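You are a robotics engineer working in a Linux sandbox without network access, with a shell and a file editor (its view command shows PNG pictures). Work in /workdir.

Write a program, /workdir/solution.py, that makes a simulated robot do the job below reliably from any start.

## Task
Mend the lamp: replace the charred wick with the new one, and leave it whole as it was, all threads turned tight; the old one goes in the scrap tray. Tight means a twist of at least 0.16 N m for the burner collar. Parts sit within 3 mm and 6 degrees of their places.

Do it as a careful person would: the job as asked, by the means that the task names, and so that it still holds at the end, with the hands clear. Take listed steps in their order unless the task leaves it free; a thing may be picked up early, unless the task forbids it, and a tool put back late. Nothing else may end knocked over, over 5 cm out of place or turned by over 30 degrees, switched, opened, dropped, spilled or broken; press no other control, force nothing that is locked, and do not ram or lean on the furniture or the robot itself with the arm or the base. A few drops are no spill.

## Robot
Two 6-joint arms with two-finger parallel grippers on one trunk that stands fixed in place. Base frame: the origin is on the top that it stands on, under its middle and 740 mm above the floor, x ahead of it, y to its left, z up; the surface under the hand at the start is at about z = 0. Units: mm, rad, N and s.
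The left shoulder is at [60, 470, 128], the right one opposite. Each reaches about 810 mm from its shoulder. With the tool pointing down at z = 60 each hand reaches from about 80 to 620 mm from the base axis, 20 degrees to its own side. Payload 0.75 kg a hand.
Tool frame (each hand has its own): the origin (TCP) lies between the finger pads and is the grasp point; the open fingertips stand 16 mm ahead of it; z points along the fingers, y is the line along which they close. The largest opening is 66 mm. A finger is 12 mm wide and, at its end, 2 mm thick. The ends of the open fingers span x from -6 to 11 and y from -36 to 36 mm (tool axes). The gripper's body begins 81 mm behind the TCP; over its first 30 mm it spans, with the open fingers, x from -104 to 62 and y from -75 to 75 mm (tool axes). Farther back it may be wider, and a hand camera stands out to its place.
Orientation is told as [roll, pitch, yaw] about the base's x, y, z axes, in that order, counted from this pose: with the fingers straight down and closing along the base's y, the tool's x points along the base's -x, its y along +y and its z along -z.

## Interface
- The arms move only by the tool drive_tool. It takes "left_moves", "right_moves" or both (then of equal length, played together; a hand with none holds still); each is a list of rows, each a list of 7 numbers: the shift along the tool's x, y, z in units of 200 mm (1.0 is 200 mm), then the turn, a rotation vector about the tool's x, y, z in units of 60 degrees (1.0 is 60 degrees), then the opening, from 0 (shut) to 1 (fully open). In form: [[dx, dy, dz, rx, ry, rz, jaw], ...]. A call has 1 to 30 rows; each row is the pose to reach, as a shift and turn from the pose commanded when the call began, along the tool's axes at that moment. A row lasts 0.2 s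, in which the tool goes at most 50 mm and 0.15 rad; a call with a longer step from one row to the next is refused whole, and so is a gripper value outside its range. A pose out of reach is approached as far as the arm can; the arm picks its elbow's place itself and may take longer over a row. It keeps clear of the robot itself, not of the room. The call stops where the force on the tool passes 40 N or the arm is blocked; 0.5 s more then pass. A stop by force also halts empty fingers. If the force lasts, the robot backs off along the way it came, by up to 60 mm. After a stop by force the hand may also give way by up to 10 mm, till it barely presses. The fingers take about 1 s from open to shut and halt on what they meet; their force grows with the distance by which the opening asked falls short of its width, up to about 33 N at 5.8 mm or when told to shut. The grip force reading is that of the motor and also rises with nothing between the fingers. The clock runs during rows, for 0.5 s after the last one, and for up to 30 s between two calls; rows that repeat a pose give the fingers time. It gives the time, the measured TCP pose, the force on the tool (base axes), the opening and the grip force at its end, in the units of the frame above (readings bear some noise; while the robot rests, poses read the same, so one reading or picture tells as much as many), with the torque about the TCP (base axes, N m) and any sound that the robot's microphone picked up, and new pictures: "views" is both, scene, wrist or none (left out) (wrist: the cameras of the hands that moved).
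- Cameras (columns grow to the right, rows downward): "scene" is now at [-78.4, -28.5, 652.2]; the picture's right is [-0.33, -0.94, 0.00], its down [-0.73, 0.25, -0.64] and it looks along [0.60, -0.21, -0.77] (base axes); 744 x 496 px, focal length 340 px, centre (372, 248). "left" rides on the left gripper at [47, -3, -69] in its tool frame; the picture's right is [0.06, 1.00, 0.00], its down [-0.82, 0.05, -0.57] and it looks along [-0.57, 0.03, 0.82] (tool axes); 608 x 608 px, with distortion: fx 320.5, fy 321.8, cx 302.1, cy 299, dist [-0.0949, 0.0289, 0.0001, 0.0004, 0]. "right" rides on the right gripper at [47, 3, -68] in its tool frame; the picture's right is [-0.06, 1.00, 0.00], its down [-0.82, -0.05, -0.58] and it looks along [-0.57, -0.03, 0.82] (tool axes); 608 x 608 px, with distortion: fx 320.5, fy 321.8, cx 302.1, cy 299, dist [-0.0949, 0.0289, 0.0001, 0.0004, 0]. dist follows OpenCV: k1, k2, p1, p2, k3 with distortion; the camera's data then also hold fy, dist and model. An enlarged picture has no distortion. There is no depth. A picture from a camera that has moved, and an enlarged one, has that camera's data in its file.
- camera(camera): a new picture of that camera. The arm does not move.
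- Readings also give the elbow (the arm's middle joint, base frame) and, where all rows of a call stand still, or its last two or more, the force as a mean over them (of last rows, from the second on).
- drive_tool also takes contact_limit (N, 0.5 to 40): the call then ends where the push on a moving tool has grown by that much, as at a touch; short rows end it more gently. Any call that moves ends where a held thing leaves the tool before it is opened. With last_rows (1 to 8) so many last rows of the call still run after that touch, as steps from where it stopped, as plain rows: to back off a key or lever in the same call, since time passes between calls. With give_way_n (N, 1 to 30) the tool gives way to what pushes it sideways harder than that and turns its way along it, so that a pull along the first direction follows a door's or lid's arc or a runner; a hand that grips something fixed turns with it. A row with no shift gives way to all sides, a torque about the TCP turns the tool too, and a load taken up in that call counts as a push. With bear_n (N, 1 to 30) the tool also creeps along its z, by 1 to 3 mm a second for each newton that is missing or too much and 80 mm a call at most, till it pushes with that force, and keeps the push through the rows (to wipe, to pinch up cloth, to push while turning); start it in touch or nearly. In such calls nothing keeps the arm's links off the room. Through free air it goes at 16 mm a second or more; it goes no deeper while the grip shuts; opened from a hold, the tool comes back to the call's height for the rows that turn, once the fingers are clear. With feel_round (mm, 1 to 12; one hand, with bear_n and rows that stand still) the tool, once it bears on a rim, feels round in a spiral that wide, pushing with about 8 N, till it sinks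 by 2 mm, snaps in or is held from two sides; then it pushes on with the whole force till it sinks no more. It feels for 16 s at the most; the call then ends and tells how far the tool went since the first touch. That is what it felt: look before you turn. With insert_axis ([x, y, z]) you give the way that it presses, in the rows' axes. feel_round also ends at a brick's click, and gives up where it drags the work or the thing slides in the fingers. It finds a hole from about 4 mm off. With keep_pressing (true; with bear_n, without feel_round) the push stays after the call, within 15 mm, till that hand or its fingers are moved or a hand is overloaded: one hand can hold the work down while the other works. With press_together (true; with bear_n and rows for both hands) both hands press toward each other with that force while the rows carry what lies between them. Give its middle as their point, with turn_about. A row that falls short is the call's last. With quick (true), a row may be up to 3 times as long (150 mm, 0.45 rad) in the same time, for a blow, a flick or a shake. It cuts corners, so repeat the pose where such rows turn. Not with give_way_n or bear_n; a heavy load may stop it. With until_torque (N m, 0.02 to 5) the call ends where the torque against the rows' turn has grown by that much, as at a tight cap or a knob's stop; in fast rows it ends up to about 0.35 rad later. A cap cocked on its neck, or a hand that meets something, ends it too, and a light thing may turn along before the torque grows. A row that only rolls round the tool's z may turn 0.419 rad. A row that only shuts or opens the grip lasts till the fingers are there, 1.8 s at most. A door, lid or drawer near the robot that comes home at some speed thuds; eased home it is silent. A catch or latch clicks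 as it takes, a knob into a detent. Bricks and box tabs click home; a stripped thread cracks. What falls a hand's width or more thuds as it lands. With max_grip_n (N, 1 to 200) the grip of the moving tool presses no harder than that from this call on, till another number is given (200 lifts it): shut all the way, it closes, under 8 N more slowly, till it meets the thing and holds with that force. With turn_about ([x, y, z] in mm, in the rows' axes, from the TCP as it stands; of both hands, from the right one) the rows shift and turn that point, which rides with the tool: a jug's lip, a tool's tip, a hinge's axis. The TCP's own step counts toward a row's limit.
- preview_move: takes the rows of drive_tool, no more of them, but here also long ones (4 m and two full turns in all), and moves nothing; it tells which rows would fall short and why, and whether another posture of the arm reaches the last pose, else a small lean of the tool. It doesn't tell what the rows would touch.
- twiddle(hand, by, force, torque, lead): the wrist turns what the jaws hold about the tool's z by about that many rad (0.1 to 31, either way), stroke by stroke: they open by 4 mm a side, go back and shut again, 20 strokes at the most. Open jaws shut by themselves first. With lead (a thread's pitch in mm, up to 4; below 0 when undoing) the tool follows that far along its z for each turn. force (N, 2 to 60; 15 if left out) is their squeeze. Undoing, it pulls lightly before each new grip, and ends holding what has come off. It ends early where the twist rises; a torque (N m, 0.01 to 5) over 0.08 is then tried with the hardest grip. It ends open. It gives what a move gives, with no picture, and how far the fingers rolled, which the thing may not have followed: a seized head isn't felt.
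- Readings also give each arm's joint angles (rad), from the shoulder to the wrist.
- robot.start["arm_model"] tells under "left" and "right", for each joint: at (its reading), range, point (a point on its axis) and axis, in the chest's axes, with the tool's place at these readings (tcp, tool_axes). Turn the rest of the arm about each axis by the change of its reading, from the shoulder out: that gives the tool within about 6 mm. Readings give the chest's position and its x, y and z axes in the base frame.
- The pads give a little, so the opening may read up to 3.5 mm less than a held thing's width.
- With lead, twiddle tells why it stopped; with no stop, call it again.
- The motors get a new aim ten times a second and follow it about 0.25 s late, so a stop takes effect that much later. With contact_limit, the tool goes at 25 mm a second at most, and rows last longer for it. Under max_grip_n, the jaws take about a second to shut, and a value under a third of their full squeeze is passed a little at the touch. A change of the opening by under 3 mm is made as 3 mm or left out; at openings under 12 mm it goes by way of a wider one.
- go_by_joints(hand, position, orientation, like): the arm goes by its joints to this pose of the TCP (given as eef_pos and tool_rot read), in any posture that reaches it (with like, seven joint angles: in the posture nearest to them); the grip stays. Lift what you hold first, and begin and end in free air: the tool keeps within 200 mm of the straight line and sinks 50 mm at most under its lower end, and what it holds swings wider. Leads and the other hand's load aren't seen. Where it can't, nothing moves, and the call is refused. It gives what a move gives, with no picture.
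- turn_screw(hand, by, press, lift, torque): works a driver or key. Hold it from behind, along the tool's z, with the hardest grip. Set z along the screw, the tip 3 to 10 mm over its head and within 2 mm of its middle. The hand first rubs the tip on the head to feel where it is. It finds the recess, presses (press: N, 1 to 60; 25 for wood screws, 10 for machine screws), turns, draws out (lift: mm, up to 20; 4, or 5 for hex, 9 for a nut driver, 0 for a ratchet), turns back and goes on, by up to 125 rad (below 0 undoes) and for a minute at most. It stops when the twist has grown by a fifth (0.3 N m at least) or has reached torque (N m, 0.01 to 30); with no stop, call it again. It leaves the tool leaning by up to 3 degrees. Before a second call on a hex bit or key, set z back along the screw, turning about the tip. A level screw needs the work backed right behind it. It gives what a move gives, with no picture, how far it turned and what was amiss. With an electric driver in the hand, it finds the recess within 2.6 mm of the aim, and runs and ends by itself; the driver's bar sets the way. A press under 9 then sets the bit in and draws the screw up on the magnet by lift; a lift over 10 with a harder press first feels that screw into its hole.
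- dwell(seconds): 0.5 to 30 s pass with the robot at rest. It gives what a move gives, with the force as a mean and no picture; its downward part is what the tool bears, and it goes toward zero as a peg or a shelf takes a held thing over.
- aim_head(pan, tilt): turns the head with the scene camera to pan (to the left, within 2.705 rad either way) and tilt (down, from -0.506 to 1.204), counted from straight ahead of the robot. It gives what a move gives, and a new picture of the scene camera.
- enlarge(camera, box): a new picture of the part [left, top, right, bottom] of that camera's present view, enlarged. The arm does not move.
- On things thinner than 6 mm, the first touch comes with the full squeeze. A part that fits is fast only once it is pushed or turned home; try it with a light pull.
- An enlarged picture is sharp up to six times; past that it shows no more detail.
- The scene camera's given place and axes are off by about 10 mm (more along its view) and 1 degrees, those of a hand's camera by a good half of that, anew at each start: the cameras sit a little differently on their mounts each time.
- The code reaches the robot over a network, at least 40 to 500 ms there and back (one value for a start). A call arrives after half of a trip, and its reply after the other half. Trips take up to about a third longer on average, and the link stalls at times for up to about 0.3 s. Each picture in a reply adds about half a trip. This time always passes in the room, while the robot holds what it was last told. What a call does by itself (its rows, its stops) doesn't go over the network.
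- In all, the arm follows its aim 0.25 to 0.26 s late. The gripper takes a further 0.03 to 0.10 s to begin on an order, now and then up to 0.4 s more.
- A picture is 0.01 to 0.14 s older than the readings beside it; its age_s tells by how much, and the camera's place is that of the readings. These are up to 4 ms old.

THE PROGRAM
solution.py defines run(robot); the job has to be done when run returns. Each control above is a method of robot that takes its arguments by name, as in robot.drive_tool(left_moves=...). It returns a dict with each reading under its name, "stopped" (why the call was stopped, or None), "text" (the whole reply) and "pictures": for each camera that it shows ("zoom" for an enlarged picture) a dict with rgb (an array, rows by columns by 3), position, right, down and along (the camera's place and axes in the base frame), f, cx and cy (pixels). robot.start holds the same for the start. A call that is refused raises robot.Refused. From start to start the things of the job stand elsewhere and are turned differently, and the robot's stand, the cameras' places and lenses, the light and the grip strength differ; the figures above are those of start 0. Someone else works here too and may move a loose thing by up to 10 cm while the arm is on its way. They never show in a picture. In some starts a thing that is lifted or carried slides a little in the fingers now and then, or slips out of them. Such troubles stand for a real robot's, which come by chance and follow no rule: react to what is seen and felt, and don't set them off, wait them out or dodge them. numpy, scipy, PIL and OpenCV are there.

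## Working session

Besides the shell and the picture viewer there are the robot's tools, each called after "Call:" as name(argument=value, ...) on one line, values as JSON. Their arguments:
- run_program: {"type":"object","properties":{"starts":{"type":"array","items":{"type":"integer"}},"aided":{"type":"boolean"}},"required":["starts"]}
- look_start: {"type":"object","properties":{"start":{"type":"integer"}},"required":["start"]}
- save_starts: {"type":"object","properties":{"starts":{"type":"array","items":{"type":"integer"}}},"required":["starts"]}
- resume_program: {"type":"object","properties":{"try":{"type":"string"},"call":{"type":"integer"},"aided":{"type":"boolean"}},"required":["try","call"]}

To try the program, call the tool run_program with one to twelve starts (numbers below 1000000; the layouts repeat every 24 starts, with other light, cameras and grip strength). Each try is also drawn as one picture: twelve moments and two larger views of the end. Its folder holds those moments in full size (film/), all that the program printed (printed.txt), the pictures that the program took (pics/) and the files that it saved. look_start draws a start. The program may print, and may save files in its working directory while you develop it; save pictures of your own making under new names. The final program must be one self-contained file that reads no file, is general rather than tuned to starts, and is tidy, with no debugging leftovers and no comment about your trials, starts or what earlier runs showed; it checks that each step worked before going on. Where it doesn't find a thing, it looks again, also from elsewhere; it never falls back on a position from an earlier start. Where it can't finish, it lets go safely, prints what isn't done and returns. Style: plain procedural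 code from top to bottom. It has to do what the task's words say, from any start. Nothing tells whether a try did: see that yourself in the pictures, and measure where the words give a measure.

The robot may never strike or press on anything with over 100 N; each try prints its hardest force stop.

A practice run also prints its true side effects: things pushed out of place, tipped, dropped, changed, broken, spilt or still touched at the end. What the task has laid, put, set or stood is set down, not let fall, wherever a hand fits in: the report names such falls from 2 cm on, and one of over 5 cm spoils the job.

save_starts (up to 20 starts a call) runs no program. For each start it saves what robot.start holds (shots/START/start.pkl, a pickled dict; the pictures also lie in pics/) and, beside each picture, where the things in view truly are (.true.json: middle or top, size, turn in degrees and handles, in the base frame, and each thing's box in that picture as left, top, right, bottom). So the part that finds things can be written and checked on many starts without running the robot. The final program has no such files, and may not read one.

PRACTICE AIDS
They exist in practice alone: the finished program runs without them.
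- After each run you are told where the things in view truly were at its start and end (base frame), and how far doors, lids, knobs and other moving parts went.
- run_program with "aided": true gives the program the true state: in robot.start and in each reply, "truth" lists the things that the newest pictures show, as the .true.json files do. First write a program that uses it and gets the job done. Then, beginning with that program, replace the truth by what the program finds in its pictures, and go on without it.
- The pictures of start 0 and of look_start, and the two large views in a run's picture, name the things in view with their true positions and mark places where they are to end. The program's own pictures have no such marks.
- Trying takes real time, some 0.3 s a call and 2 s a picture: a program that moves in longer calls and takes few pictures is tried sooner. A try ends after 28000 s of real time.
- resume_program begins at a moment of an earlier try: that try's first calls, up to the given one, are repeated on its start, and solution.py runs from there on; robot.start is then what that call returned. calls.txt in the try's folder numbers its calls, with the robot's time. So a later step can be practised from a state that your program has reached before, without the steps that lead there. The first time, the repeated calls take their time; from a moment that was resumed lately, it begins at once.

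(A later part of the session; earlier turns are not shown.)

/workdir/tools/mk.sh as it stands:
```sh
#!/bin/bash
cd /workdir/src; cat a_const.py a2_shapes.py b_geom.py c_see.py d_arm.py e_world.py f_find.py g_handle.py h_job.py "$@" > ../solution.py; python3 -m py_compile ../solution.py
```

```bash
cd /workdir; ls runs | tail -3; grep -E "RIM|steer|STOP|SLID" runs/038_start116/say.txt | cut -c1-170 | sed -n 8,50p
```

```text
036_start116
037_start116
038_start116
[19 979s] load gallery q 0.64/0.68 [0.4 0. 0.1] 2.5 SLID w 57.80 [396.9 65.2 127.7] true [396  78 126] y-89 t2
[19 979s] steer gallery 128.00 miss [-0.4 0.8 -0.6] [398.5 63.1 147.1] F [ 0.6 0.2 -2.7] Tz -0.01 spin 3.5 lag 1 w 57.80 15.50
[21 982s] steer gallery 118.21 miss [-0.6 0.8 -2.7] [397.8 63.9 135.4] F [-0.1 -0.3 -2.2] Tz 0.01 spin 3.8 lag -3 w 57.80 16.00
[23 984s] steer gallery 109.00 miss [-1.  1.2 -1. ] [397.6 64.3 127.9] F [-3.4 4.6 -4.1] Tz -0.02 spin 3.7 lag -0 w 57.80 16.90
[25 987s] steer gallery 120 miss [ 0.7 -0.4 -0.7] [398.2 63.6 139. ] F [ 7.9 -8.5 2.7] Tz 0.00 spin 3.4 lag 5 w 57.80 16.40
[27 989s] steer gallery 130 miss [-0.1 0.6 -2.7] [397.7 64.4 147.1] F [ 8.8 -11.2  2.6] Tz -0.02 spin 3.7 lag -2 w 57.80 16.10
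[29 992s] steer gallery 139 miss [-1.3 1.9 -1.1] [396.4 65.8 157.7] F [-0.1 0.3 -1.6] Tz -0.02 spin 3.6 lag 1 w 57.80 16.60
[31 994s] steer gallery 135.50 miss [-0.7 0.8 -3.1] [395.9 65.9 152.3] F [-0.1 -0.3 -2.2] Tz -0.01 spin 3.7 lag 0 w 57.80 16.60
[33 996s] steer gallery 135.50 miss [-1.1 1.3 -0.5] [395.5 66.5 154.8] F [-1.2 2.7 -2. ] Tz 0.02 spin 3.4 lag 4 w 57.80 16.40
[35 999s] steer gallery 135.50 miss [-0.6 0.5 -3.2] [396.2 65.5 152. ] F [ 9.1 -10.2  2.3] Tz -0.04 spin 3.7 lag -1 w 57.80 16.70
[37 1001s] load gallery q 0.62/0.68 [-0.4 -0. -0.1] 2.0 SLID w 57.80 [396.7 65.2 129.9] true [394  80 128] y-89 t3
[37 1001s] steer gallery 128.00 miss [-0.2 -0.1 1.9] [396.5 65.5 149.5] F [-2.5 2.4 -2.4] Tz 0.00 spin 3.6 lag 2 w 57.80 16.90
[39 1004s] steer gallery 126.00 miss [-0. -0.  4.5] [397.  64.9 150.1] F [ 0.6 -1.5 0.4] Tz -0.02 spin 3.7 lag -1 w 57.80 16.80
[39 1004s] RIM gallery 131 [0. 0. 0.] [-0. -0.  4.5] [-0.2 -0.1 -0. ]
[42 1008s] steer gallery 135.50 miss [-0.3 0.2 0.7] [396.7 65.1 156. ] F [ 2.9 -4.  1.2] Tz 0.01 spin 3.7 lag -1 w 57.80 16.40
[44 1011s] steer gallery 128.00 miss [ 0.1 -0.4 1.7] [396.8 64.5 149.3] F [-1.7 1.1 -2.4] Tz 0.02 spin 3.2 lag 7 w 57.80 16.50
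[46 1013s] steer gallery 126.00 miss [ 0.5 -0.7 2.5] [397.4 64.2 148.2] F [ 6.2 -6.9 1.4] Tz -0.02 spin 3.5 lag 3 w 57.80 15.90
[48 1016s] steer gallery 118.76 miss [ 0.7 -0.7 0.8] [397.5 64.2 139.2] F [ 3.4 -4.3 -0.9] Tz 0.03 spin 3.5 lag 1 w 57.80 16.00
[50 1018s] steer gallery 109.00 miss [ 1. -0.8 4.4] [397.8 64.2 132.9] F [ 4.2 -4.2 2.2] Tz -0.05 spin 3.5 lag 2 w 57.80 16.90
[52 1021s] steer gallery 120 miss [ 0.6 -0.4 0.1] [398.4 63.3 139.4] F [ 6.8 -8.  0.9] Tz 0.00 spin 3.5 lag 2 w 57.80 16.50
[54 1023s] steer gallery 130 miss [ 0.6 -0.2 0.3] [398.3 63.8 150.1] F [ 3.7 -4.5 1. ] Tz 0.00 spin 3.6 lag 0 w 57.80 16.10
[56 1026s] steer gallery 139 miss [ 0.2 -0.2 0.7] [398.1 63.7 159.5] F [ 4.9 -5.9 2.5] Tz 0.01 spin 3.3 lag 6 w 57.80 16.00
[58 1028s] steer gallery 135.50 miss [1.4 0. 1.9] [398.2 63.2 157.3] F [ 3.1 -2.2 -1.5] Tz 0.04 spin 3.4 lag 2 w 57.80 16.40
[60 1030s] steer gallery 135.50 miss [-0.8 -0.4 1.5] [396.  62.9 156.7] F [-2.9 2.2 -3.8] Tz 0.01 spin 3.7 lag -4 w 57.80 16.40
[62 1033s] steer gallery 135.50 miss [-0.2 -1.  0.3] [396.8 62.3 155.2] F [ 7.4 -9.5 3.2] Tz 0.01 spin 3.2 lag 5 w 57.80 16.60
[64 1035s] steer gallery 135.50 miss [0.1 2.3 0.1] [397.  65.7 155.5] F [-5.2 6.4 -3.6] Tz -0.02 spin 3.5 lag -1 w 57.80 16.60
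[66 1037s] steer gallery 135.50 miss [0.7 1.3 0.4] [397.6 64.7 155.4] F [ 3.4 -3.8 -0.3] Tz 0.03 spin 3.6 lag -2 w 57.80 16.70
[68 1040s] steer gallery 128.00 miss [0.4 0.5 1.6] [397.4 63.9 149.3] F [-5.2 6. -3.9] Tz 0.03 spin 3.4 lag 1 w 57.80 16.70
[70 1042s] steer gallery 126.00 miss [0.6 0.3 2.6] [397.6 63.5 148.4] F [-6.8 8.2 -4.5] Tz 0.02 spin 3.2 lag 5 w 57.80 16.80
[72 1045s] steer gallery 118.81 miss [ 0.5 0.5 -0.7] [397.5 63.8 137.7] F [-3.4 3.5 -3.5] Tz 0.05 spin 3.5 lag -1 w 57.80 15.80
[74 1048s] steer gallery 109.00 miss [0.5 0.6 0.9] [397.4 63.8 129.4] F [-5.6 6.2 -4.7] Tz 0.02 spin 3.3 lag 2 w 57.80 16.70
[76 1050s] steer gallery 120 miss [-0.2 -0.2 1.1] [397.5 63.9 140.7] F [ 7.4 -7.8 1.8] Tz -0.02 spin 3.3 lag 3 w 57.80 16.50
[78 1053s] steer gallery 130 miss [ 0.4 -0.7 2.4] [398.2 63.3 152.2] F [ 6. -6.4 2.6] Tz 0.01 spin 3.4 lag 3 w 57.80 16.20
[80 1055s] steer gallery 139 miss [-0.3 -0.5 0.8] [397.8 63.5 159.5] F [ 4.8 -4.8 1. ] Tz -0.01 spin 3.4 lag 3 w 57.80 16.30
[82 1058s] steer gallery 135.50 miss [ 0.9 -1.  1.4] [400.  61.8 156.6] F [ 3. -3.4 0. ] Tz 0.02 spin 3.4 lag 3 w 57.80 16.60
[84 1060s] steer gallery 135.50 miss [ 0.5 0.5 -1.7] [399.5 63.1 153.5] F [-2.6 2.2 -4.6] Tz 0.01 spin 3.6 lag -1 w 57.80 16.90
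[86 1062s] load gallery q 0.64/0.68 [ 0.8 0. -0.3] 5.7 SLID w 57.80 [398.  64.4 128.7] true [397  77 126] y-89 t5
[86 1062s] steer gallery 128.00 miss [-0.  0.5 1. ] [399.6 62.4 148.2] F [ 9.2 -10.9  5.5] Tz 0.03 spin 3.5 lag 1 w 57.80 16.60
[86 1062s] RIM gallery 131 [0. 0. 0.] [-0.  0.5 1. ] [ 5.8 -7. -0.4]
[89 1067s] steer gallery 135.50 miss [-0.9 1. -1.1] [396.8 64.9 153.9] F [-1.9 1.9 -4.4] Tz 0.01 spin 3.5 lag 1 w 57.80 16.50
[91 1069s] steer gallery 135.50 miss [ 0.4 -0.3 -0.4] [398.  63.6 154.8] F [ 5.5 -7.3 1.6] Tz 0.04 spin 3.6 lag 0 w 57.80 16.20
[93 1072s] steer gallery 128.00 miss [ 1.3 -1.2 2.6] [398.9 62.9 150.3] F [ 3.8 -3.4 1.8] Tz 0.03 spin 3.6 lag 1 w 57.80 16.60
[93 1072s] RIM gallery 131 [-0.4 0.5 0. ] [ 1.3 -1.2 2.6] [-0.2 0.3 -0. ]
```

```bash
cd /workdir; sed -n 292,336p src/g_handle.py
```

```text
    return pose_of(name)[0] - (o + up * height + aside)


def descend(hand, site, height, spin):
    """Lowers the held part along a host's axis in short steps."""
    start = height_over(held(hand), site)
    for level in np.linspace(start, height, int(np.ceil((start - height) / 13)) + 1)[1:] if start > height + 1 else ():
        if steer(hand, site, level, spin, 4)[2] > 4:
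            raise Trouble(f"the {held(hand)} sticks on its way down")


def thread(hand, site, entry, spin):
    """Gets the held part's foot past an entry; after meeting a rim it allows for the drift and tries a little aside.

    The gallery is short and wide: where it drags on a rim it tips between the pads, away from the side that is caught.
    """
    name, drifts, tips = held(hand), [np.zeros(3)], 0
    middle = S.things["new wick"].aside if name == "collar" else np.zeros(3)
    for ahead, sideways in ENTRY_TRIES:
        forth = unit(at(tool(hand)[1][:, 0], 0))
        aside = middle + ahead * forth + sideways * np.cross(UP, forth) - at(np.mean(drifts, 0), 0)
        for attempt in range(5):
            miss = steer(hand, site, entry + 4.5, spin, 5, True, aside)
            if np.linalg.norm(miss[:2]) < 0.6 + 0.1 * attempt and miss[2] < 3:
                break
        for depth in (0.5, 3.0, 4.5) if name == "collar" else (3.0, 5.0):
            miss = steer(hand, site, entry - depth, spin, 2.5, aside=aside)
            tip = pose_of(name)[1] - line_of(site)[2]
            tipped = name == "gallery" and np.linalg.norm(tip) > 0.05
            if depth - miss[2] > 1.8 and not tipped:
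                return
            if tipped or (miss[2] > 2 and miss[2] - depth < 1):
                break
        say('RIM',name,entry,aside,miss,100*tip) #D
        lift(hand, 4, speed=3)
        if tipped:
            middle, tips = middle - 0.7 * unit(at(tip, 0)), tips + 1
        else:
            drifts.append(np.clip(miss, -1, 1))
        if tips > 3:
            break
    raise Trouble(f"the {name} doesn't go onto the {site.host}")


def set_down(hand, site, seat, spin):
```

```bash
cd /workdir; tools/final.sh | grep -v "undefined top"; cp -r src old/src10; cp solution.py old/solution_run039.py; grep -nE "say\(|st\(hand|#D|truth|pickle|open\(" solution.py; diff old/solution_run034.py solution.py | head -90
```

```text
unused []
1893 lines 
679:        rest(hand)
856:def rest(hand):
1042:        rest(hand)
1174:                rest(hand)
1866:                rest(hand)
1426,1427c1426,1430
< def check_load(hand, pic):
<     """Makes sure that the part is still between the fingers, and notes it if it has slid there."""
---
> def check_load(hand, pic, guided=False):
>     """Makes sure that the part is still between the fingers, and notes it if it has slid there.
> 
>     A part that the lamp guides can hardly swing, and the lamp's own edges lie close to it, so its fit is doubted less.
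>     """
1431c1434
<     if fit.quality < 0.8 * thing.clarity:
---
>     if fit.quality < (0.55 if guided else 0.8) * thing.clarity:
1525c1528
<     check_load(hand, pic)
---
>     check_load(hand, pic, site.host == "lamp" and height < seat_of(name, "lamp") + 8)
1539,1540c1542,1546
<     """Gets the held part's foot past an entry; after meeting a rim it allows for the drift and tries a little aside."""
<     name, drifts = held(hand), [np.zeros(3)]
---
>     """Gets the held part's foot past an entry; after meeting a rim it allows for the drift and tries a little aside.
> 
>     The gallery is short and wide: where it drags on a rim it tips between the pads, away from the side that is caught.
>     """
>     name, drifts, tips = held(hand), [np.zeros(3)], 0
1551c1557,1559
<             if depth - miss[2] > 1.8:
---
>             tip = pose_of(name)[1] - line_of(site)[2]
>             tipped = name == "gallery" and np.linalg.norm(tip) > 0.05
>             if depth - miss[2] > 1.8 and not tipped:
1553c1561
<             if miss[2] > 2 and miss[2] - depth < 1:
---
>             if tipped or (miss[2] > 2 and miss[2] - depth < 1):
1555d1562
<         drifts.append(np.clip(miss, -1, 1))
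1556a1564,1569
>         if tipped:
>             middle, tips = middle - 0.7 * unit(at(tip, 0)), tips + 1
>         else:
>             drifts.append(np.clip(miss, -1, 1))
>         if tips > 3:
>             break
1677c1690,1693
<     """Takes a part to the lamp, the block, the tray or (None) a free place on the table, through any mishaps."""
---
>     """Takes a part to the lamp, the block, the tray or (None) a free place on the table, through any mishaps.
> 
>     Returns how many tries it took after the first.
>     """
1679c1695
<     for _ in range(12):
---
>     for attempt in range(12):
1685c1701
<                     return
---
>                     return attempt
1695c1711
<                 return
---
>                 return attempt
1833a1850,1856
> def check_spreader():
>     """A gallery that was lifted off again may have taken the spreader along; if so, that is put back."""
>     locate("spreader")
>     if not may_stay("spreader", "lamp"):
>         bring("spreader", "lamp")
> 
> 
1859c1882
<             bring(name, goal)
---
>             retries = bring(name, goal)
1861a1885,1886
>             if (name, goal) == ("gallery", "lamp") and retries:
>                 check_spreader()
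```

Call:
run_program(starts=[126,127,128,129,130,131,132,133,134,135,136,137], aided=false)

```text
start 126: the program ran to its end; ended at 1058 s after 627 calls; force stops 0; side effects: none; picture: runs/039_start126/film.png
truly, at the start (base frame, mm): oil lamp base middle [318.0, 91.0, 71.0], turned -105.0 degrees; new wick middle [237.0, -103.0, 28.0], turned 163.0 degrees; flame spreader middle [318.0, 91.0, 142.0], turned -105.0 degrees; chimney gallery middle [318.0, 91.0, 111.0], turned -105.0 degrees; glass chimney middle [318.0, 91.0, 178.0], turned -105.0 degrees; burner collar middle [318.0, 91.0, 108.0], turned -105.0 degrees; charred wick middle [318.0, 91.0, 113.0], turned -105.0 degrees; scrap tray top [359.0, -104.0, 4.0], turned -125.0 degrees; scrap tray middle [359.0, -104.0, 15.0], turned -125.0 degrees; spreader block middle [400.0, 270.0, 12.0], turned -90.0 degrees; lamp leaflet middle [655.0, 222.0, 133.0], turned -87.0 degrees
truly, at the end (base frame, mm): oil lamp base middle [318.0, 91.0, 71.0], turned -105.0 degrees; new wick middle [318.0, 91.0, 113.0], turned 150.0 degrees; flame spreader middle [319.0, 91.0, 142.0], turned -105.0 degrees; chimney gallery middle [318.0, 90.0, 111.0], turned -105.0 degrees; glass chimney middle [318.0, 90.0, 178.0], turned -102.0 degrees; burner collar middle [318.0, 91.0, 108.0], turned 10.0 degrees; charred wick middle [361.0, -106.0, 32.0], turned -81.0 degrees; scrap tray top [359.0, -104.0, 4.0], turned -125.0 degrees; spreader block middle [400.0, 270.0, 12.0], turned -90.0 degrees
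The collar is turned down with 0.57 N m.
The lamp has its new wick and is whole again; the charred wick is in the scrap tray.

start 127: the program ran to its end; ended at 1251 s after 664 calls; force stops 0; side effects: none; picture: runs/039_start127/film.png
truly, at the start (base frame, mm): oil lamp base middle [357.0, -43.0, 71.0], turned -111.0 degrees; new wick middle [83.0, -75.0, 28.0], turned 112.0 degrees; flame spreader middle [357.0, -43.0, 142.0], turned -111.0 degrees; chimney gallery middle [357.0, -43.0, 111.0], turned -111.0 degrees; glass chimney middle [357.0, -43.0, 178.0], turned -111.0 degrees; burner collar middle [357.0, -43.0, 108.0], turned -111.0 degrees; charred wick middle [357.0, -43.0, 113.0], turned -111.0 degrees; scrap tray top [356.0, -233.0, 4.0], turned -61.0 degrees; scrap tray middle [356.0, -233.0, 15.0], turned -61.0 degrees; spreader block middle [350.0, 170.0, 12.0], turned -90.0 degrees; lamp leaflet middle [594.0, 112.0, 133.0], turned -96.0 degrees
truly, at the end (base frame, mm): oil lamp base middle [357.0, -44.0, 71.0], turned -111.0 degrees; new wick middle [357.0, -44.0, 113.0], turned 52.0 degrees; flame spreader middle [357.0, -45.0, 142.0], turned -110.0 degrees; chimney gallery middle [357.0, -44.0, 111.0], turned -112.0 degrees; glass chimney middle [358.0, -44.0, 178.0], turned -111.0 degrees; burner collar middle [357.0, -44.0, 108.0], turned -89.0 degrees; charred wick middle [358.0, -230.0, 32.0], turned -126.0 degrees; scrap tray top [356.0, -233.0, 4.0], turned -61.0 degrees; scrap tray middle [356.0, -233.0, 15.0], turned -61.0 degrees; spreader block middle [353.0, 168.0, 12.0], turned -90.0 degrees
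The collar is turned down with 0.66 N m.
The lamp has its new wick and is whole again; the charred wick is in the scrap tray.

start 128: the program ran to its end; ended at 964 s after 634 calls; force stops 0; side effects: none; picture: runs/039_start128/film.png
truly, at the start (base frame, mm): oil lamp base middle [281.0, 49.0, 71.0], turned -79.0 degrees; new wick middle [410.0, 48.0, 28.0], turned -156.0 degrees; flame spreader middle [281.0, 49.0, 142.0], turned -79.0 degrees; chimney gallery middle [281.0, 49.0, 111.0], turned -79.0 degrees; glass chimney middle [281.0, 49.0, 178.0], turned -79.0 degrees; burner collar middle [281.0, 49.0, 108.0], turned -79.0 degrees; charred wick middle [281.0, 49.0, 113.0], turned -79.0 degrees; scrap tray top [250.0, -228.0, 4.0], turned -93.0 degrees; scrap tray middle [250.0, -228.0, 15.0], turned -93.0 degrees; spreader block middle [400.0, 270.0, 12.0], turned -90.0 degrees; lamp leaflet middle [613.0, 206.0, 133.0], turned -105.0 degrees
truly, at the end (base frame, mm): oil lamp base middle [281.0, 49.0, 71.0], turned -79.0 degrees; new wick middle [282.0, 49.0, 113.0], turned 107.0 degrees; flame spreader middle [282.0, 49.0, 142.0], turned -78.0 degrees; chimney gallery middle [282.0, 49.0, 111.0], turned -34.0 degrees; glass chimney middle [282.0, 49.0, 178.0], turned -79.0 degrees; burner collar middle [281.0, 49.0, 108.0], turned 40.0 degrees; charred wick middle [243.0, -224.0, 32.0], turned -90.0 degrees; scrap tray top [250.0, -228.0, 4.0], turned -93.0 degrees; spreader block middle [401.0, 270.0, 12.0], turned -90.0 degrees; scrap tray middle [250.0, -228.0, 15.0], turned -93.0 degrees
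The collar is turned down with 0.52 N m.
The lamp has its new wick and is whole again; the charred wick is in the scrap tray.

start 129: the program ran to its end; ended at 1059 s after 690 calls; force stops 0; side effects: none; picture: runs/039_start129/film.png
truly, at the start (base frame, mm): oil lamp base middle [364.0, 78.0, 71.0], turned -107.0 degrees; new wick middle [284.0, -104.0, 28.0], turned -133.0 degrees; flame spreader middle [364.0, 78.0, 142.0], turned -107.0 degrees; chimney gallery middle [364.0, 78.0, 111.0], turned -107.0 degrees; glass chimney middle [364.0, 78.0, 178.0], turned -107.0 degrees; burner collar middle [364.0, 78.0, 108.0], turned -107.0 degrees; charred wick middle [364.0, 78.0, 113.0], turned -107.0 degrees; scrap tray top [415.0, -138.0, 4.0], turned -100.0 degrees; scrap tray middle [415.0, -138.0, 15.0], turned -100.0 degrees; spreader block middle [400.0, 270.0, 12.0], turned -90.0 degrees; lamp leaflet middle [609.0, 237.0, 133.0], turned -93.0 degrees
truly, at the end (base frame, mm): oil lamp base middle [363.0, 78.0, 71.0], turned -108.0 degrees; new wick middle [364.0, 79.0, 113.0], turned -118.0 degrees; flame spreader middle [364.0, 78.0, 142.0], turned -108.0 degrees; chimney gallery middle [364.0, 78.0, 111.0], turned -103.0 degrees; glass chimney middle [364.0, 77.0, 178.0], turned -107.0 degrees; burner collar middle [363.0, 78.0, 108.0], turned -165.0 degrees; charred wick middle [423.0, -138.0, 32.0], turned -96.0 degrees; scrap tray top [415.0, -138.0, 4.0], turned -100.0 degrees; spreader block middle [401.0, 270.0, 12.0], turned -90.0 degrees
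The collar is turned down with 0.57 N m.
The lamp has its new wick and is whole again; the charred wick is in the scrap tray.

start 130: the program ran to its end; ended at 958 s after 627 calls; force stops 0; side effects: none; picture: runs/039_start130/film.png
truly, at the start (base frame, mm): oil lamp base middle [373.0, 137.0, 71.0], turned -91.0 degrees; new wick middle [387.0, 21.0, 28.0], turned 48.0 degrees; flame spreader middle [373.0, 137.0, 142.0], turned -91.0 degrees; chimney gallery middle [373.0, 137.0, 111.0], turned -91.0 degrees; glass chimney middle [373.0, 137.0, 178.0], turned -91.0 degrees; burner collar middle [373.0, 137.0, 108.0], turned -91.0 degrees; charred wick middle [373.0, 137.0, 113.0], turned -91.0 degrees; scrap tray top [405.0, -115.0, 4.0], turned -76.0 degrees; spreader block middle [400.0, 270.0, 12.0], turned -90.0 degrees; lamp leaflet middle [620.0, 132.0, 133.0], turned -89.0 degrees; scrap tray middle [405.0, -115.0, 15.0], turned -76.0 degrees
truly, at the end (base frame, mm): oil lamp base middle [372.0, 137.0, 71.0], turned -91.0 degrees; new wick middle [372.0, 138.0, 113.0], turned 56.0 degrees; flame spreader middle [372.0, 138.0, 142.0], turned -91.0 degrees; chimney gallery middle [372.0, 138.0, 111.0], turned -96.0 degrees; glass chimney middle [372.0, 138.0, 178.0], turned -91.0 degrees; burner collar middle [372.0, 137.0, 108.0], turned 29.0 degrees; charred wick middle [400.0, -120.0, 32.0], turned -103.0 degrees; scrap tray top [406.0, -115.0, 4.0], turned -76.0 degrees; spreader block middle [401.0, 270.0, 12.0], turned -90.0 degrees
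The collar is turned down with 0.65 N m.
The lamp has its new wick and is whole again; the charred wick is in the scrap tray.

start 131: the program ran to its end; ended at 1176 s after 731 calls; force stops 0; side effects: none; picture: runs/039_start131/film.png
truly, at the start (base frame, mm): oil lamp base middle [255.0, 101.0, 71.0], turned -69.0 degrees; new wick middle [216.0, -132.0, 28.0], turned 77.0 degrees; flame spreader middle [255.0, 101.0, 142.0], turned -69.0 degrees; chimney gallery middle [255.0, 101.0, 111.0], turned -69.0 degrees; glass chimney middle [255.0, 101.0, 178.0], turned -69.0 degrees; burner collar middle [255.0, 101.0, 108.0], turned -69.0 degrees; charred wick middle [255.0, 101.0, 113.0], turned -69.0 degrees; scrap tray top [396.0, -194.0, 4.0], turned -98.0 degrees; spreader block middle [300.0, 270.0, 12.0], turned -90.0 degrees; lamp leaflet middle [539.0, 197.0, 133.0], turned -94.0 degrees; scrap tray middle [396.0, -194.0, 15.0], turned -98.0 degrees
truly, at the end (base frame, mm): oil lamp base middle [255.0, 101.0, 71.0], turned -69.0 degrees; new wick middle [255.0, 101.0, 113.0], turned 87.0 degrees; flame spreader middle [256.0, 101.0, 142.0], turned -69.0 degrees; chimney gallery middle [256.0, 102.0, 111.0], turned -70.0 degrees; glass chimney middle [255.0, 102.0, 178.0], turned -69.0 degrees; burner collar middle [255.0, 101.0, 108.0], turned 132.0 degrees; charred wick middle [402.0, -193.0, 32.0], turned -72.0 degrees; scrap tray top [396.0, -194.0, 4.0], turned -98.0 degrees; spreader block middle [299.0, 270.0, 12.0], turned -90.0 degrees; scrap tray middle [396.0, -194.0, 15.0], turned -98.0 degrees; lamp leaflet middle [539.0, 197.0, 133.0], turned -94.0 degrees
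Mishap with the new wick: the new wick comes to rest +4 mm from its height.
The collar is turned down with 0.58 N m.
The lamp has its new wick and is whole again; the charred wick is in the scrap tray.

start 132: the program ran to its end; ended at 1390 s after 798 calls; force stops 0; side effects: none; picture: runs/039_start132/film.png
truly, at the start (base frame, mm): oil lamp base middle [207.0, 104.0, 71.0], turned -132.0 degrees; new wick middle [471.0, -29.0, 28.0], turned -75.0 degrees; flame spreader middle [207.0, 104.0, 142.0], turned -132.0 degrees; chimney gallery middle [207.0, 104.0, 111.0], turned -132.0 degrees; glass chimney middle [207.0, 104.0, 178.0], turned -132.0 degrees; burner collar middle [207.0, 104.0, 108.0], turned -132.0 degrees; charred wick middle [207.0, 104.0, 113.0], turned -132.0 degrees; scrap tray top [332.0, -174.0, 4.0], turned -73.0 degrees; spreader block middle [400.0, 270.0, 12.0], turned -90.0 degrees; lamp leaflet middle [627.0, 238.0, 133.0], turned -79.0 degrees; scrap tray middle [332.0, -174.0, 15.0], turned -73.0 degrees
truly, at the end (base frame, mm): oil lamp base middle [207.0, 105.0, 71.0], turned -132.0 degrees; new wick middle [207.0, 105.0, 113.0], turned -95.0 degrees; flame spreader middle [207.0, 104.0, 142.0], turned -132.0 degrees; chimney gallery middle [207.0, 105.0, 111.0], turned -132.0 degrees; glass chimney middle [207.0, 104.0, 178.0], turned -131.0 degrees; burner collar middle [207.0, 105.0, 108.0], turned -110.0 degrees; charred wick middle [345.0, -182.0, 32.0], turned -134.0 degrees; scrap tray top [332.0, -174.0, 4.0], turned -73.0 degrees; spreader block middle [401.0, 269.0, 12.0], turned -90.0 degrees; scrap tray middle [332.0, -174.0, 15.0], turned -73.0 degrees
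Mishap with the collar: the collar sticks on its way down.
The collar is turned down with 0.63 N m.
The lamp has its new wick and is whole again; the charred wick is in the scrap tray.

start 133: the program ran to its end; ended at 1011 s after 693 calls; force stops 0; side effects: none; picture: runs/039_start133/film.png
truly, at the start (base frame, mm): oil lamp base middle [331.0, 61.0, 71.0], turned -60.0 degrees; new wick middle [332.0, -71.0, 28.0], turned -104.0 degrees; flame spreader middle [331.0, 61.0, 142.0], turned -60.0 degrees; chimney gallery middle [331.0, 61.0, 111.0], turned -60.0 degrees; glass chimney middle [331.0, 61.0, 178.0], turned -60.0 degrees; burner collar middle [331.0, 61.0, 108.0], turned -60.0 degrees; charred wick middle [331.0, 61.0, 113.0], turned -60.0 degrees; scrap tray top [267.0, -285.0, 4.0], turned -54.0 degrees; spreader block middle [400.0, 220.0, 12.0], turned -90.0 degrees; scrap tray middle [267.0, -285.0, 15.0], turned -54.0 degrees; lamp leaflet middle [604.0, -20.0, 133.0], turned -84.0 degrees
truly, at the end (base frame, mm): oil lamp base middle [331.0, 61.0, 71.0], turned -60.0 degrees; new wick middle [332.0, 61.0, 113.0], turned -80.0 degrees; flame spreader middle [331.0, 61.0, 142.0], turned -60.0 degrees; chimney gallery middle [332.0, 61.0, 111.0], turned -58.0 degrees; glass chimney middle [332.0, 61.0, 178.0], turned -61.0 degrees; burner collar middle [331.0, 61.0, 108.0], turned -8.0 degrees; charred wick middle [283.0, -283.0, 32.0], turned -52.0 degrees; scrap tray top [267.0, -284.0, 4.0], turned -54.0 degrees; scrap tray middle [267.0, -284.0, 15.0], turned -54.0 degrees; spreader block middle [402.0, 219.0, 12.0], turned -90.0 degrees
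Mishap with the new wick: the new wick sticks on its way down.
The collar is turned down with 0.53 N m.
The lamp has its new wick and is whole again; the charred wick is in the scrap tray.

start 134: the program ran to its end; ended at 1098 s after 750 calls; force stops 0; side effects: none; picture: runs/039_start134/film.png
truly, at the start (base frame, mm): oil lamp base middle [250.0, 40.0, 71.0], turned -105.0 degrees; new wick middle [410.0, -79.0, 28.0], turned -84.0 degrees; flame spreader middle [250.0, 40.0, 142.0], turned -105.0 degrees; chimney gallery middle [250.0, 40.0, 111.0], turned -105.0 degrees; glass chimney middle [250.0, 40.0, 178.0], turned -105.0 degrees; burner collar middle [250.0, 40.0, 108.0], turned -105.0 degrees; charred wick middle [250.0, 40.0, 113.0], turned -105.0 degrees; scrap tray top [243.0, -214.0, 4.0], turned -81.0 degrees; scrap tray middle [243.0, -214.0, 15.0], turned -81.0 degrees; spreader block middle [350.0, 220.0, 12.0], turned -90.0 degrees; lamp leaflet middle [567.0, -10.0, 133.0], turned -84.0 degrees
truly, at the end (base frame, mm): oil lamp base middle [249.0, 40.0, 71.0], turned -106.0 degrees; new wick middle [249.0, 40.0, 113.0], turned -66.0 degrees; flame spreader middle [249.0, 40.0, 142.0], turned -106.0 degrees; chimney gallery middle [248.0, 40.0, 111.0], turned -104.0 degrees; glass chimney middle [248.0, 40.0, 178.0], turned -105.0 degrees; burner collar middle [249.0, 40.0, 108.0], turned -148.0 degrees; charred wick middle [248.0, -219.0, 32.0], turned -123.0 degrees; scrap tray top [243.0, -214.0, 4.0], turned -81.0 degrees; scrap tray middle [243.0, -214.0, 15.0], turned -81.0 degrees; spreader block middle [350.0, 220.0, 12.0], turned -90.0 degrees
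Mishap with the collar: the collar sticks on its way down.
The collar is turned down with 0.52 N m.
The lamp has its new wick and is whole again; the charred wick is in the scrap tray.

start 135: the program ran to its end; ended at 1176 s after 646 calls; force stops 0; side effects: none; picture: runs/039_start135/film.png
truly, at the start (base frame, mm): oil lamp base middle [362.0, 55.0, 71.0], turned -77.0 degrees; new wick middle [142.0, 28.0, 28.0], turned 98.0 degrees; flame spreader middle [362.0, 55.0, 142.0], turned -77.0 degrees; chimney gallery middle [362.0, 55.0, 111.0], turned -77.0 degrees; glass chimney middle [362.0, 55.0, 178.0], turned -77.0 degrees; burner collar middle [362.0, 55.0, 108.0], turned -77.0 degrees; charred wick middle [362.0, 55.0, 113.0], turned -77.0 degrees; scrap tray top [287.0, -163.0, 4.0], turned -8.0 degrees; scrap tray middle [287.0, -163.0, 15.0], turned -8.0 degrees; spreader block middle [400.0, 270.0, 12.0], turned -90.0 degrees; lamp leaflet middle [626.0, 133.0, 133.0], turned -82.0 degrees
truly, at the end (base frame, mm): oil lamp base middle [362.0, 55.0, 71.0], turned -76.0 degrees; new wick middle [362.0, 56.0, 113.0], turned 125.0 degrees; flame spreader middle [362.0, 55.0, 142.0], turned -77.0 degrees; chimney gallery middle [362.0, 56.0, 111.0], turned -106.0 degrees; glass chimney middle [362.0, 56.0, 178.0], turned -77.0 degrees; burner collar middle [362.0, 55.0, 108.0], turned -122.0 degrees; charred wick middle [279.0, -169.0, 32.0], turned -54.0 degrees; scrap tray top [288.0, -163.0, 4.0], turned -8.0 degrees; spreader block middle [400.0, 270.0, 12.0], turned -90.0 degrees; scrap tray middle [288.0, -163.0, 15.0], turned -8.0 degrees
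The collar is turned down with 0.56 N m.
The lamp has its new wick and is whole again; the charred wick is in the scrap tray.

start 136: the program ran to its end; ended at 1702 s after 919 calls; force stops 0; side effects: none; picture: runs/039_start136/film.png
truly, at the start (base frame, mm): oil lamp base middle [259.0, 101.0, 71.0], turned -70.0 degrees; new wick middle [471.0, 106.0, 28.0], turned 40.0 degrees; flame spreader middle [259.0, 101.0, 142.0], turned -70.0 degrees; chimney gallery middle [259.0, 101.0, 111.0], turned -70.0 degrees; glass chimney middle [259.0, 101.0, 178.0], turned -70.0 degrees; burner collar middle [259.0, 101.0, 108.0], turned -70.0 degrees; charred wick middle [259.0, 101.0, 113.0], turned -70.0 degrees; scrap tray top [329.0, -198.0, 4.0], turned -81.0 degrees; spreader block middle [400.0, 270.0, 12.0], turned -90.0 degrees; scrap tray middle [329.0, -198.0, 15.0], turned -81.0 degrees
truly, at the end (base frame, mm): oil lamp base middle [258.0, 102.0, 71.0], turned -70.0 degrees; new wick middle [258.0, 101.0, 113.0], turned 16.0 degrees; flame spreader middle [258.0, 101.0, 142.0], turned -70.0 degrees; chimney gallery middle [259.0, 101.0, 111.0], turned -66.0 degrees; glass chimney middle [260.0, 101.0, 178.0], turned -72.0 degrees; burner collar middle [258.0, 102.0, 108.0], turned -14.0 degrees; charred wick middle [339.0, -207.0, 32.0], turned -69.0 degrees; scrap tray top [329.0, -198.0, 4.0], turned -81.0 degrees; spreader block middle [400.0, 265.0, 12.0], turned -91.0 degrees; scrap tray middle [329.0, -198.0, 15.0], turned -81.0 degrees
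Mishap with the gallery: the left arm was stopped: stopped in row 8 (left hand): the held thing left the tool; the commanded pose is now the measured one.
Mishap with the new wick: the new wick sticks on its way down.
The collar is turned down with 0.54 N m.
Mishap with the gallery: the gallery comes to rest -3 mm from its height.
Mishap with the gallery: the gallery doesn't sit as it should on the lamp.
The lamp has its new wick and is whole again; the charred wick is in the scrap tray.

start 137: the program ran to its end; ended at 1055 s after 661 calls; force stops 0; side effects: none; picture: runs/039_start137/film.png
truly, at the start (base frame, mm): oil lamp base middle [390.0, 144.0, 71.0], turned -93.0 degrees; new wick middle [201.0, 30.0, 28.0], turned -43.0 degrees; flame spreader middle [390.0, 144.0, 142.0], turned -93.0 degrees; chimney gallery middle [390.0, 144.0, 111.0], turned -93.0 degrees; glass chimney middle [390.0, 144.0, 178.0], turned -93.0 degrees; burner collar middle [390.0, 144.0, 108.0], turned -93.0 degrees; charred wick middle [390.0, 144.0, 113.0], turned -93.0 degrees; scrap tray top [284.0, -232.0, 4.0], turned -105.0 degrees; spreader block middle [400.0, 270.0, 12.0], turned -90.0 degrees; lamp leaflet middle [611.0, 188.0, 133.0], turned -92.0 degrees; scrap tray middle [284.0, -232.0, 15.0], turned -105.0 degrees
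truly, at the end (base frame, mm): oil lamp base middle [390.0, 144.0, 71.0], turned -93.0 degrees; new wick middle [390.0, 144.0, 113.0], turned -15.0 degrees; flame spreader middle [389.0, 144.0, 142.0], turned -91.0 degrees; chimney gallery middle [390.0, 144.0, 111.0], turned -93.0 degrees; glass chimney middle [389.0, 145.0, 178.0], turned -91.0 degrees; burner collar middle [390.0, 144.0, 108.0], turned -88.0 degrees; charred wick middle [307.0, -244.0, 32.0], turned -164.0 degrees; scrap tray top [284.0, -232.0, 4.0], turned -105.0 degrees; spreader block middle [398.0, 270.0, 12.0], turned -90.0 degrees; scrap tray middle [284.0, -232.0, 15.0], turned -105.0 degrees
The collar is turned down with 0.54 N m.
The lamp has its new wick and is whole again; the charred wick is in the scrap tray.
```

View /workdir/runs/039_start136/film.png

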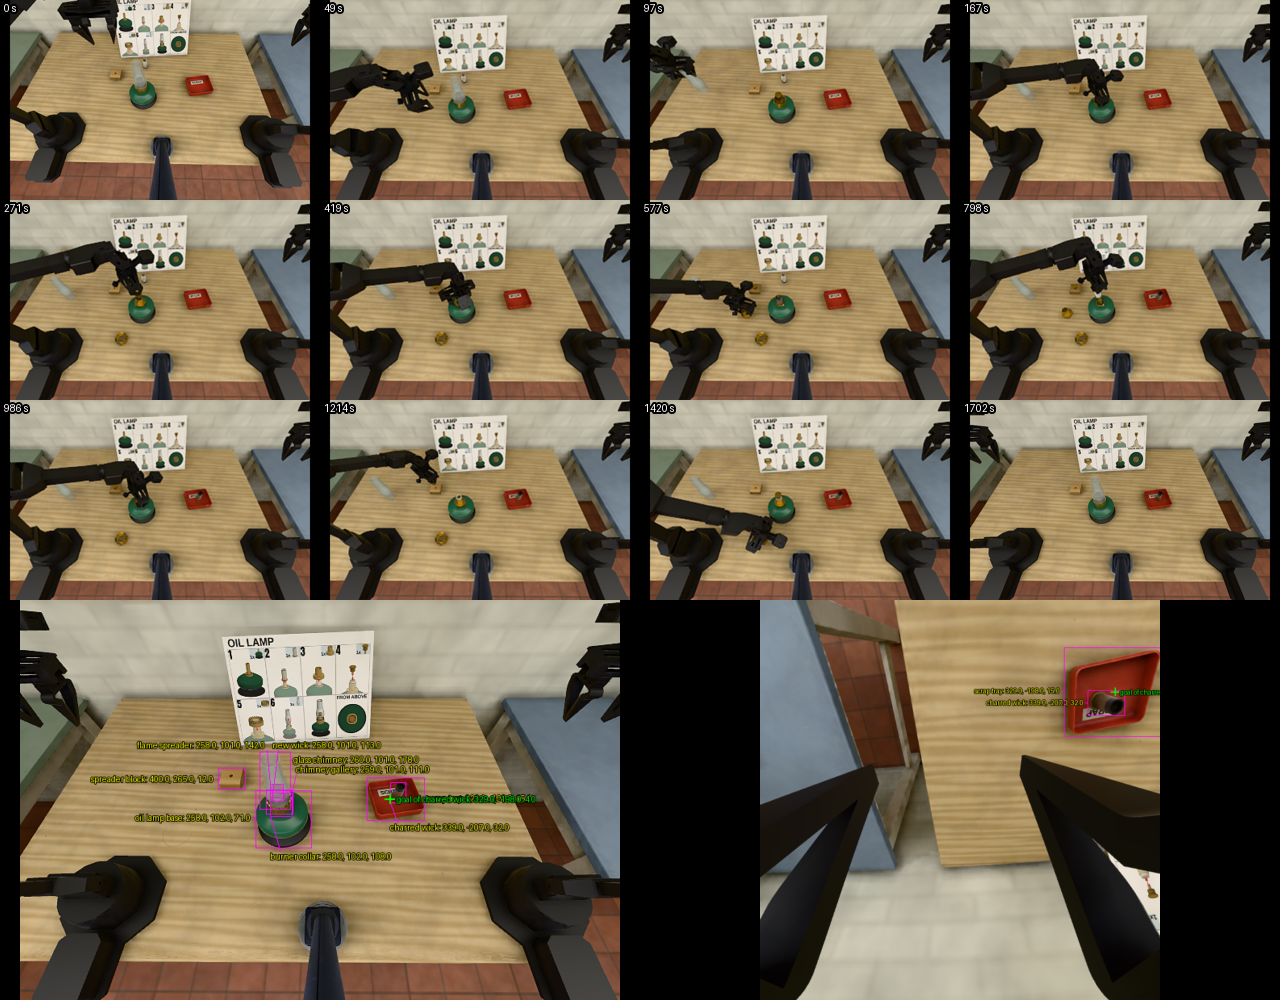

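```bash
cd /workdir; ls runs/039_start136 runs/039_start136/pics | head -20; ls runs/039_start136/pics | wc -l; head -c 900 runs/039_start136/calls.txt; echo; grep -n -i -E "left the tool|thud|crack|stopped" runs/039_start13[1-6]/calls.txt | cut -c1-220 | head; cat tools/mont.py; cat src/ex.py
```

```text
runs/039_start136:
calls.txt
film
film.png
pics
printed.txt
solution.py

runs/039_start136/pics:
000_left.json
000_left.png
000_right.json
000_right.png
000_scene.json
000_scene.png
002_left.json
002_left.png
004_right.json
004_right.png
007_scene.json
690
1 0.9 s go_by_joints
2 1.4 s camera
3 3.0 s go_by_joints
4 3.3 s camera
5 7.9 s drive_tool
6 9.3 s aim_head
7 10.1 s enlarge
8 11.8 s enlarge
9 12.6 s enlarge
10 13.4 s enlarge
11 14.1 s enlarge
12 14.7 s enlarge
13 19.2 s drive_tool
14 19.5 s camera
15 24.7 s drive_tool
16 25.1 s camera
17 32.5 s drive_tool
18 32.9 s camera
19 38.0 s drive_tool
20 38.4 s camera
21 43.2 s drive_tool
22 43.6 s camera
23 48.9 s drive_tool
24 49.3 s camera
25 51.4 s drive_tool
26 56.5 s drive_tool
27 56.9 s camera
28 62.1 s drive_tool
29 62.5 s camera
30 66.3 s drive_tool
31 66.7 s camera
32 70.2 s drive_tool
33 70.6 s camera
34 74.2 s drive_tool
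35 74.5 s camera
36 78.2 s drive_tool
37 78.6 s camera
38 82.7 s drive_tool
39 83.1 s camera
40 90.1 s drive_tool
41 90.4 s camera
42 96.8 s drive_tool
43 97.2 s camera
44 104.3 s drive_tool
45 104.6 s camera
46 109.5 s drive_tool
47 110.0 s camera
48 114.9 s drive
import sys, glob
from PIL import Image, ImageDraw
def mont(files, out, cols=2, w=None, label=True):
    ims=[Image.open(f).convert('RGB') for f in files]
    if w: ims=[i.resize((w,int(i.height*w/i.width)),Image.LANCZOS) for i in ims]
    W=max(i.width for i in ims); H=max(i.height for i in ims)
    rows=(len(ims)+cols-1)//cols
    M=Image.new('RGB',(W*cols,H*rows))
    for k,i in enumerate(ims):
        if label: ImageDraw.Draw(i).text((3,3),files[k].split('/')[-1],fill=(255,0,255))
        M.paste(i,((k%cols)*W,(k//cols)*H))
    M.save(out)
if __name__=='__main__':
    cols=int(sys.argv[1]); w=int(sys.argv[2])
    mont(sys.argv[3:],'/workdir/view/a.png',cols,w or None)


job=run
def run(robot):
    try: note_truth(robot.start); job(robot)
    except Exception:
        import traceback; say(traceback.format_exc()); print(traceback.format_exc()[-300:])
    save()
```

```bash
cd /workdir
tools/mk.sh dev.py ex.py
```

```text
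(no output)
```

Call:
run_program(starts=[131,132,133,134,136], aided=true)

```text
start 131: the program ran to its end; ended at 1082 s after 677 calls; force stops 0; side effects: none; picture: runs/040_start131/film.png
truly, at the start (base frame, mm): oil lamp base middle [255.0, 101.0, 71.0], turned -69.0 degrees; new wick middle [216.0, -132.0, 28.0], turned 77.0 degrees; flame spreader middle [255.0, 101.0, 142.0], turned -69.0 degrees; chimney gallery middle [255.0, 101.0, 111.0], turned -69.0 degrees; glass chimney middle [255.0, 101.0, 178.0], turned -69.0 degrees; burner collar middle [255.0, 101.0, 108.0], turned -69.0 degrees; charred wick middle [255.0, 101.0, 113.0], turned -69.0 degrees; scrap tray top [396.0, -194.0, 4.0], turned -98.0 degrees; spreader block middle [300.0, 270.0, 12.0], turned -90.0 degrees; lamp leaflet middle [539.0, 197.0, 133.0], turned -94.0 degrees; scrap tray middle [396.0, -194.0, 15.0], turned -98.0 degrees
truly, at the end (base frame, mm): oil lamp base middle [255.0, 101.0, 71.0], turned -69.0 degrees; new wick middle [255.0, 101.0, 113.0], turned 96.0 degrees; flame spreader middle [255.0, 101.0, 142.0], turned -70.0 degrees; chimney gallery middle [256.0, 101.0, 111.0], turned -70.0 degrees; glass chimney middle [256.0, 101.0, 178.0], turned -69.0 degrees; burner collar middle [255.0, 101.0, 108.0], turned 68.0 degrees; charred wick middle [399.0, -194.0, 32.0], turned -72.0 degrees; scrap tray top [396.0, -194.0, 4.0], turned -98.0 degrees; spreader block middle [300.0, 270.0, 12.0], turned -90.0 degrees; scrap tray middle [396.0, -194.0, 15.0], turned -98.0 degrees; lamp leaflet middle [539.0, 197.0, 133.0], turned -94.0 degrees
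The collar is turned down with 0.55 N m.
The lamp has its new wick and is whole again; the charred wick is in the scrap tray.

start 132: the program ran to its end; ended at 1169 s after 671 calls; force stops 0; side effects: none; picture: runs/040_start132/film.png
truly, at the start (base frame, mm): oil lamp base middle [207.0, 104.0, 71.0], turned -132.0 degrees; new wick middle [471.0, -29.0, 28.0], turned -75.0 degrees; flame spreader middle [207.0, 104.0, 142.0], turned -132.0 degrees; chimney gallery middle [207.0, 104.0, 111.0], turned -132.0 degrees; glass chimney middle [207.0, 104.0, 178.0], turned -132.0 degrees; burner collar middle [207.0, 104.0, 108.0], turned -132.0 degrees; charred wick middle [207.0, 104.0, 113.0], turned -132.0 degrees; scrap tray top [332.0, -174.0, 4.0], turned -73.0 degrees; spreader block middle [400.0, 270.0, 12.0], turned -90.0 degrees; lamp leaflet middle [627.0, 238.0, 133.0], turned -79.0 degrees; scrap tray middle [332.0, -174.0, 15.0], turned -73.0 degrees
truly, at the end (base frame, mm): oil lamp base middle [207.0, 105.0, 71.0], turned -132.0 degrees; new wick middle [207.0, 105.0, 113.0], turned -96.0 degrees; flame spreader middle [207.0, 105.0, 142.0], turned -132.0 degrees; chimney gallery middle [207.0, 105.0, 111.0], turned -134.0 degrees; glass chimney middle [208.0, 105.0, 178.0], turned -131.0 degrees; burner collar middle [207.0, 105.0, 108.0], turned -54.0 degrees; charred wick middle [347.0, -183.0, 32.0], turned -133.0 degrees; scrap tray top [332.0, -174.0, 4.0], turned -73.0 degrees; spreader block middle [401.0, 269.0, 12.0], turned -90.0 degrees; scrap tray middle [332.0, -174.0, 15.0], turned -73.0 degrees
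The collar is turned down with 0.60 N m.
The lamp has its new wick and is whole again; the charred wick is in the scrap tray.

start 133: the program ran to its end; ended at 944 s after 649 calls; force stops 0; side effects: none; picture: runs/040_start133/film.png
truly, at the start (base frame, mm): oil lamp base middle [331.0, 61.0, 71.0], turned -60.0 degrees; new wick middle [332.0, -71.0, 28.0], turned -104.0 degrees; flame spreader middle [331.0, 61.0, 142.0], turned -60.0 degrees; chimney gallery middle [331.0, 61.0, 111.0], turned -60.0 degrees; glass chimney middle [331.0, 61.0, 178.0], turned -60.0 degrees; burner collar middle [331.0, 61.0, 108.0], turned -60.0 degrees; charred wick middle [331.0, 61.0, 113.0], turned -60.0 degrees; scrap tray top [267.0, -285.0, 4.0], turned -54.0 degrees; spreader block middle [400.0, 220.0, 12.0], turned -90.0 degrees; scrap tray middle [267.0, -285.0, 15.0], turned -54.0 degrees; lamp leaflet middle [604.0, -20.0, 133.0], turned -84.0 degrees
truly, at the end (base frame, mm): oil lamp base middle [331.0, 61.0, 71.0], turned -60.0 degrees; new wick middle [331.0, 62.0, 113.0], turned -126.0 degrees; flame spreader middle [331.0, 61.0, 142.0], turned -60.0 degrees; chimney gallery middle [332.0, 61.0, 111.0], turned -59.0 degrees; glass chimney middle [333.0, 61.0, 178.0], turned -60.0 degrees; burner collar middle [331.0, 61.0, 108.0], turned -8.0 degrees; charred wick middle [285.0, -282.0, 32.0], turned -52.0 degrees; scrap tray top [268.0, -284.0, 4.0], turned -54.0 degrees; scrap tray middle [268.0, -284.0, 15.0], turned -54.0 degrees; spreader block middle [399.0, 220.0, 12.0], turned -90.0 degrees
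The collar is turned down with 0.53 N m.
The lamp has its new wick and is whole again; the charred wick is in the scrap tray.

start 134: the program ran to its end; ended at 974 s after 670 calls; force stops 0; side effects: none; picture: runs/040_start134/film.png
truly, at the start (base frame, mm): oil lamp base middle [250.0, 40.0, 71.0], turned -105.0 degrees; new wick middle [410.0, -79.0, 28.0], turned -84.0 degrees; flame spreader middle [250.0, 40.0, 142.0], turned -105.0 degrees; chimney gallery middle [250.0, 40.0, 111.0], turned -105.0 degrees; glass chimney middle [250.0, 40.0, 178.0], turned -105.0 degrees; burner collar middle [250.0, 40.0, 108.0], turned -105.0 degrees; charred wick middle [250.0, 40.0, 113.0], turned -105.0 degrees; scrap tray top [243.0, -214.0, 4.0], turned -81.0 degrees; scrap tray middle [243.0, -214.0, 15.0], turned -81.0 degrees; spreader block middle [350.0, 220.0, 12.0], turned -90.0 degrees; lamp leaflet middle [567.0, -10.0, 133.0], turned -84.0 degrees
truly, at the end (base frame, mm): oil lamp base middle [250.0, 40.0, 71.0], turned -105.0 degrees; new wick middle [250.0, 40.0, 113.0], turned -64.0 degrees; flame spreader middle [250.0, 39.0, 142.0], turned -105.0 degrees; chimney gallery middle [249.0, 40.0, 111.0], turned -122.0 degrees; glass chimney middle [250.0, 40.0, 178.0], turned -109.0 degrees; burner collar middle [250.0, 40.0, 108.0], turned -15.0 degrees; charred wick middle [249.0, -220.0, 32.0], turned -122.0 degrees; scrap tray top [243.0, -214.0, 4.0], turned -81.0 degrees; scrap tray middle [243.0, -214.0, 15.0], turned -81.0 degrees; spreader block middle [350.0, 219.0, 12.0], turned -90.0 degrees
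The collar is turned down with 0.53 N m.
The lamp has its new wick and is whole again; the charred wick is in the scrap tray.

start 136: the program ran to its end; ended at 1409 s after 766 calls; force stops 0; side effects: none; picture: runs/040_start136/film.png
truly, at the start (base frame, mm): oil lamp base middle [259.0, 101.0, 71.0], turned -70.0 degrees; new wick middle [471.0, 106.0, 28.0], turned 40.0 degrees; flame spreader middle [259.0, 101.0, 142.0], turned -70.0 degrees; chimney gallery middle [259.0, 101.0, 111.0], turned -70.0 degrees; glass chimney middle [259.0, 101.0, 178.0], turned -70.0 degrees; burner collar middle [259.0, 101.0, 108.0], turned -70.0 degrees; charred wick middle [259.0, 101.0, 113.0], turned -70.0 degrees; scrap tray top [329.0, -198.0, 4.0], turned -81.0 degrees; spreader block middle [400.0, 270.0, 12.0], turned -90.0 degrees; scrap tray middle [329.0, -198.0, 15.0], turned -81.0 degrees
truly, at the end (base frame, mm): oil lamp base middle [258.0, 104.0, 71.0], turned -69.0 degrees; new wick middle [258.0, 103.0, 113.0], turned 19.0 degrees; flame spreader middle [258.0, 103.0, 142.0], turned -70.0 degrees; chimney gallery middle [259.0, 103.0, 111.0], turned -33.0 degrees; glass chimney middle [259.0, 103.0, 178.0], turned -70.0 degrees; burner collar middle [258.0, 104.0, 108.0], turned 28.0 degrees; charred wick middle [337.0, -208.0, 32.0], turned -67.0 degrees; scrap tray top [329.0, -198.0, 4.0], turned -81.0 degrees; spreader block middle [401.0, 269.0, 12.0], turned -90.0 degrees; scrap tray middle [329.0, -198.0, 15.0], turned -81.0 degrees
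The collar is turned down with 0.56 N m.
Mishap with the gallery: the gallery sticks on its way down.
Mishap with the gallery: the gallery doesn't sit as it should on the lamp.
The lamp has its new wick and is whole again; the charred wick is in the scrap tray.
```

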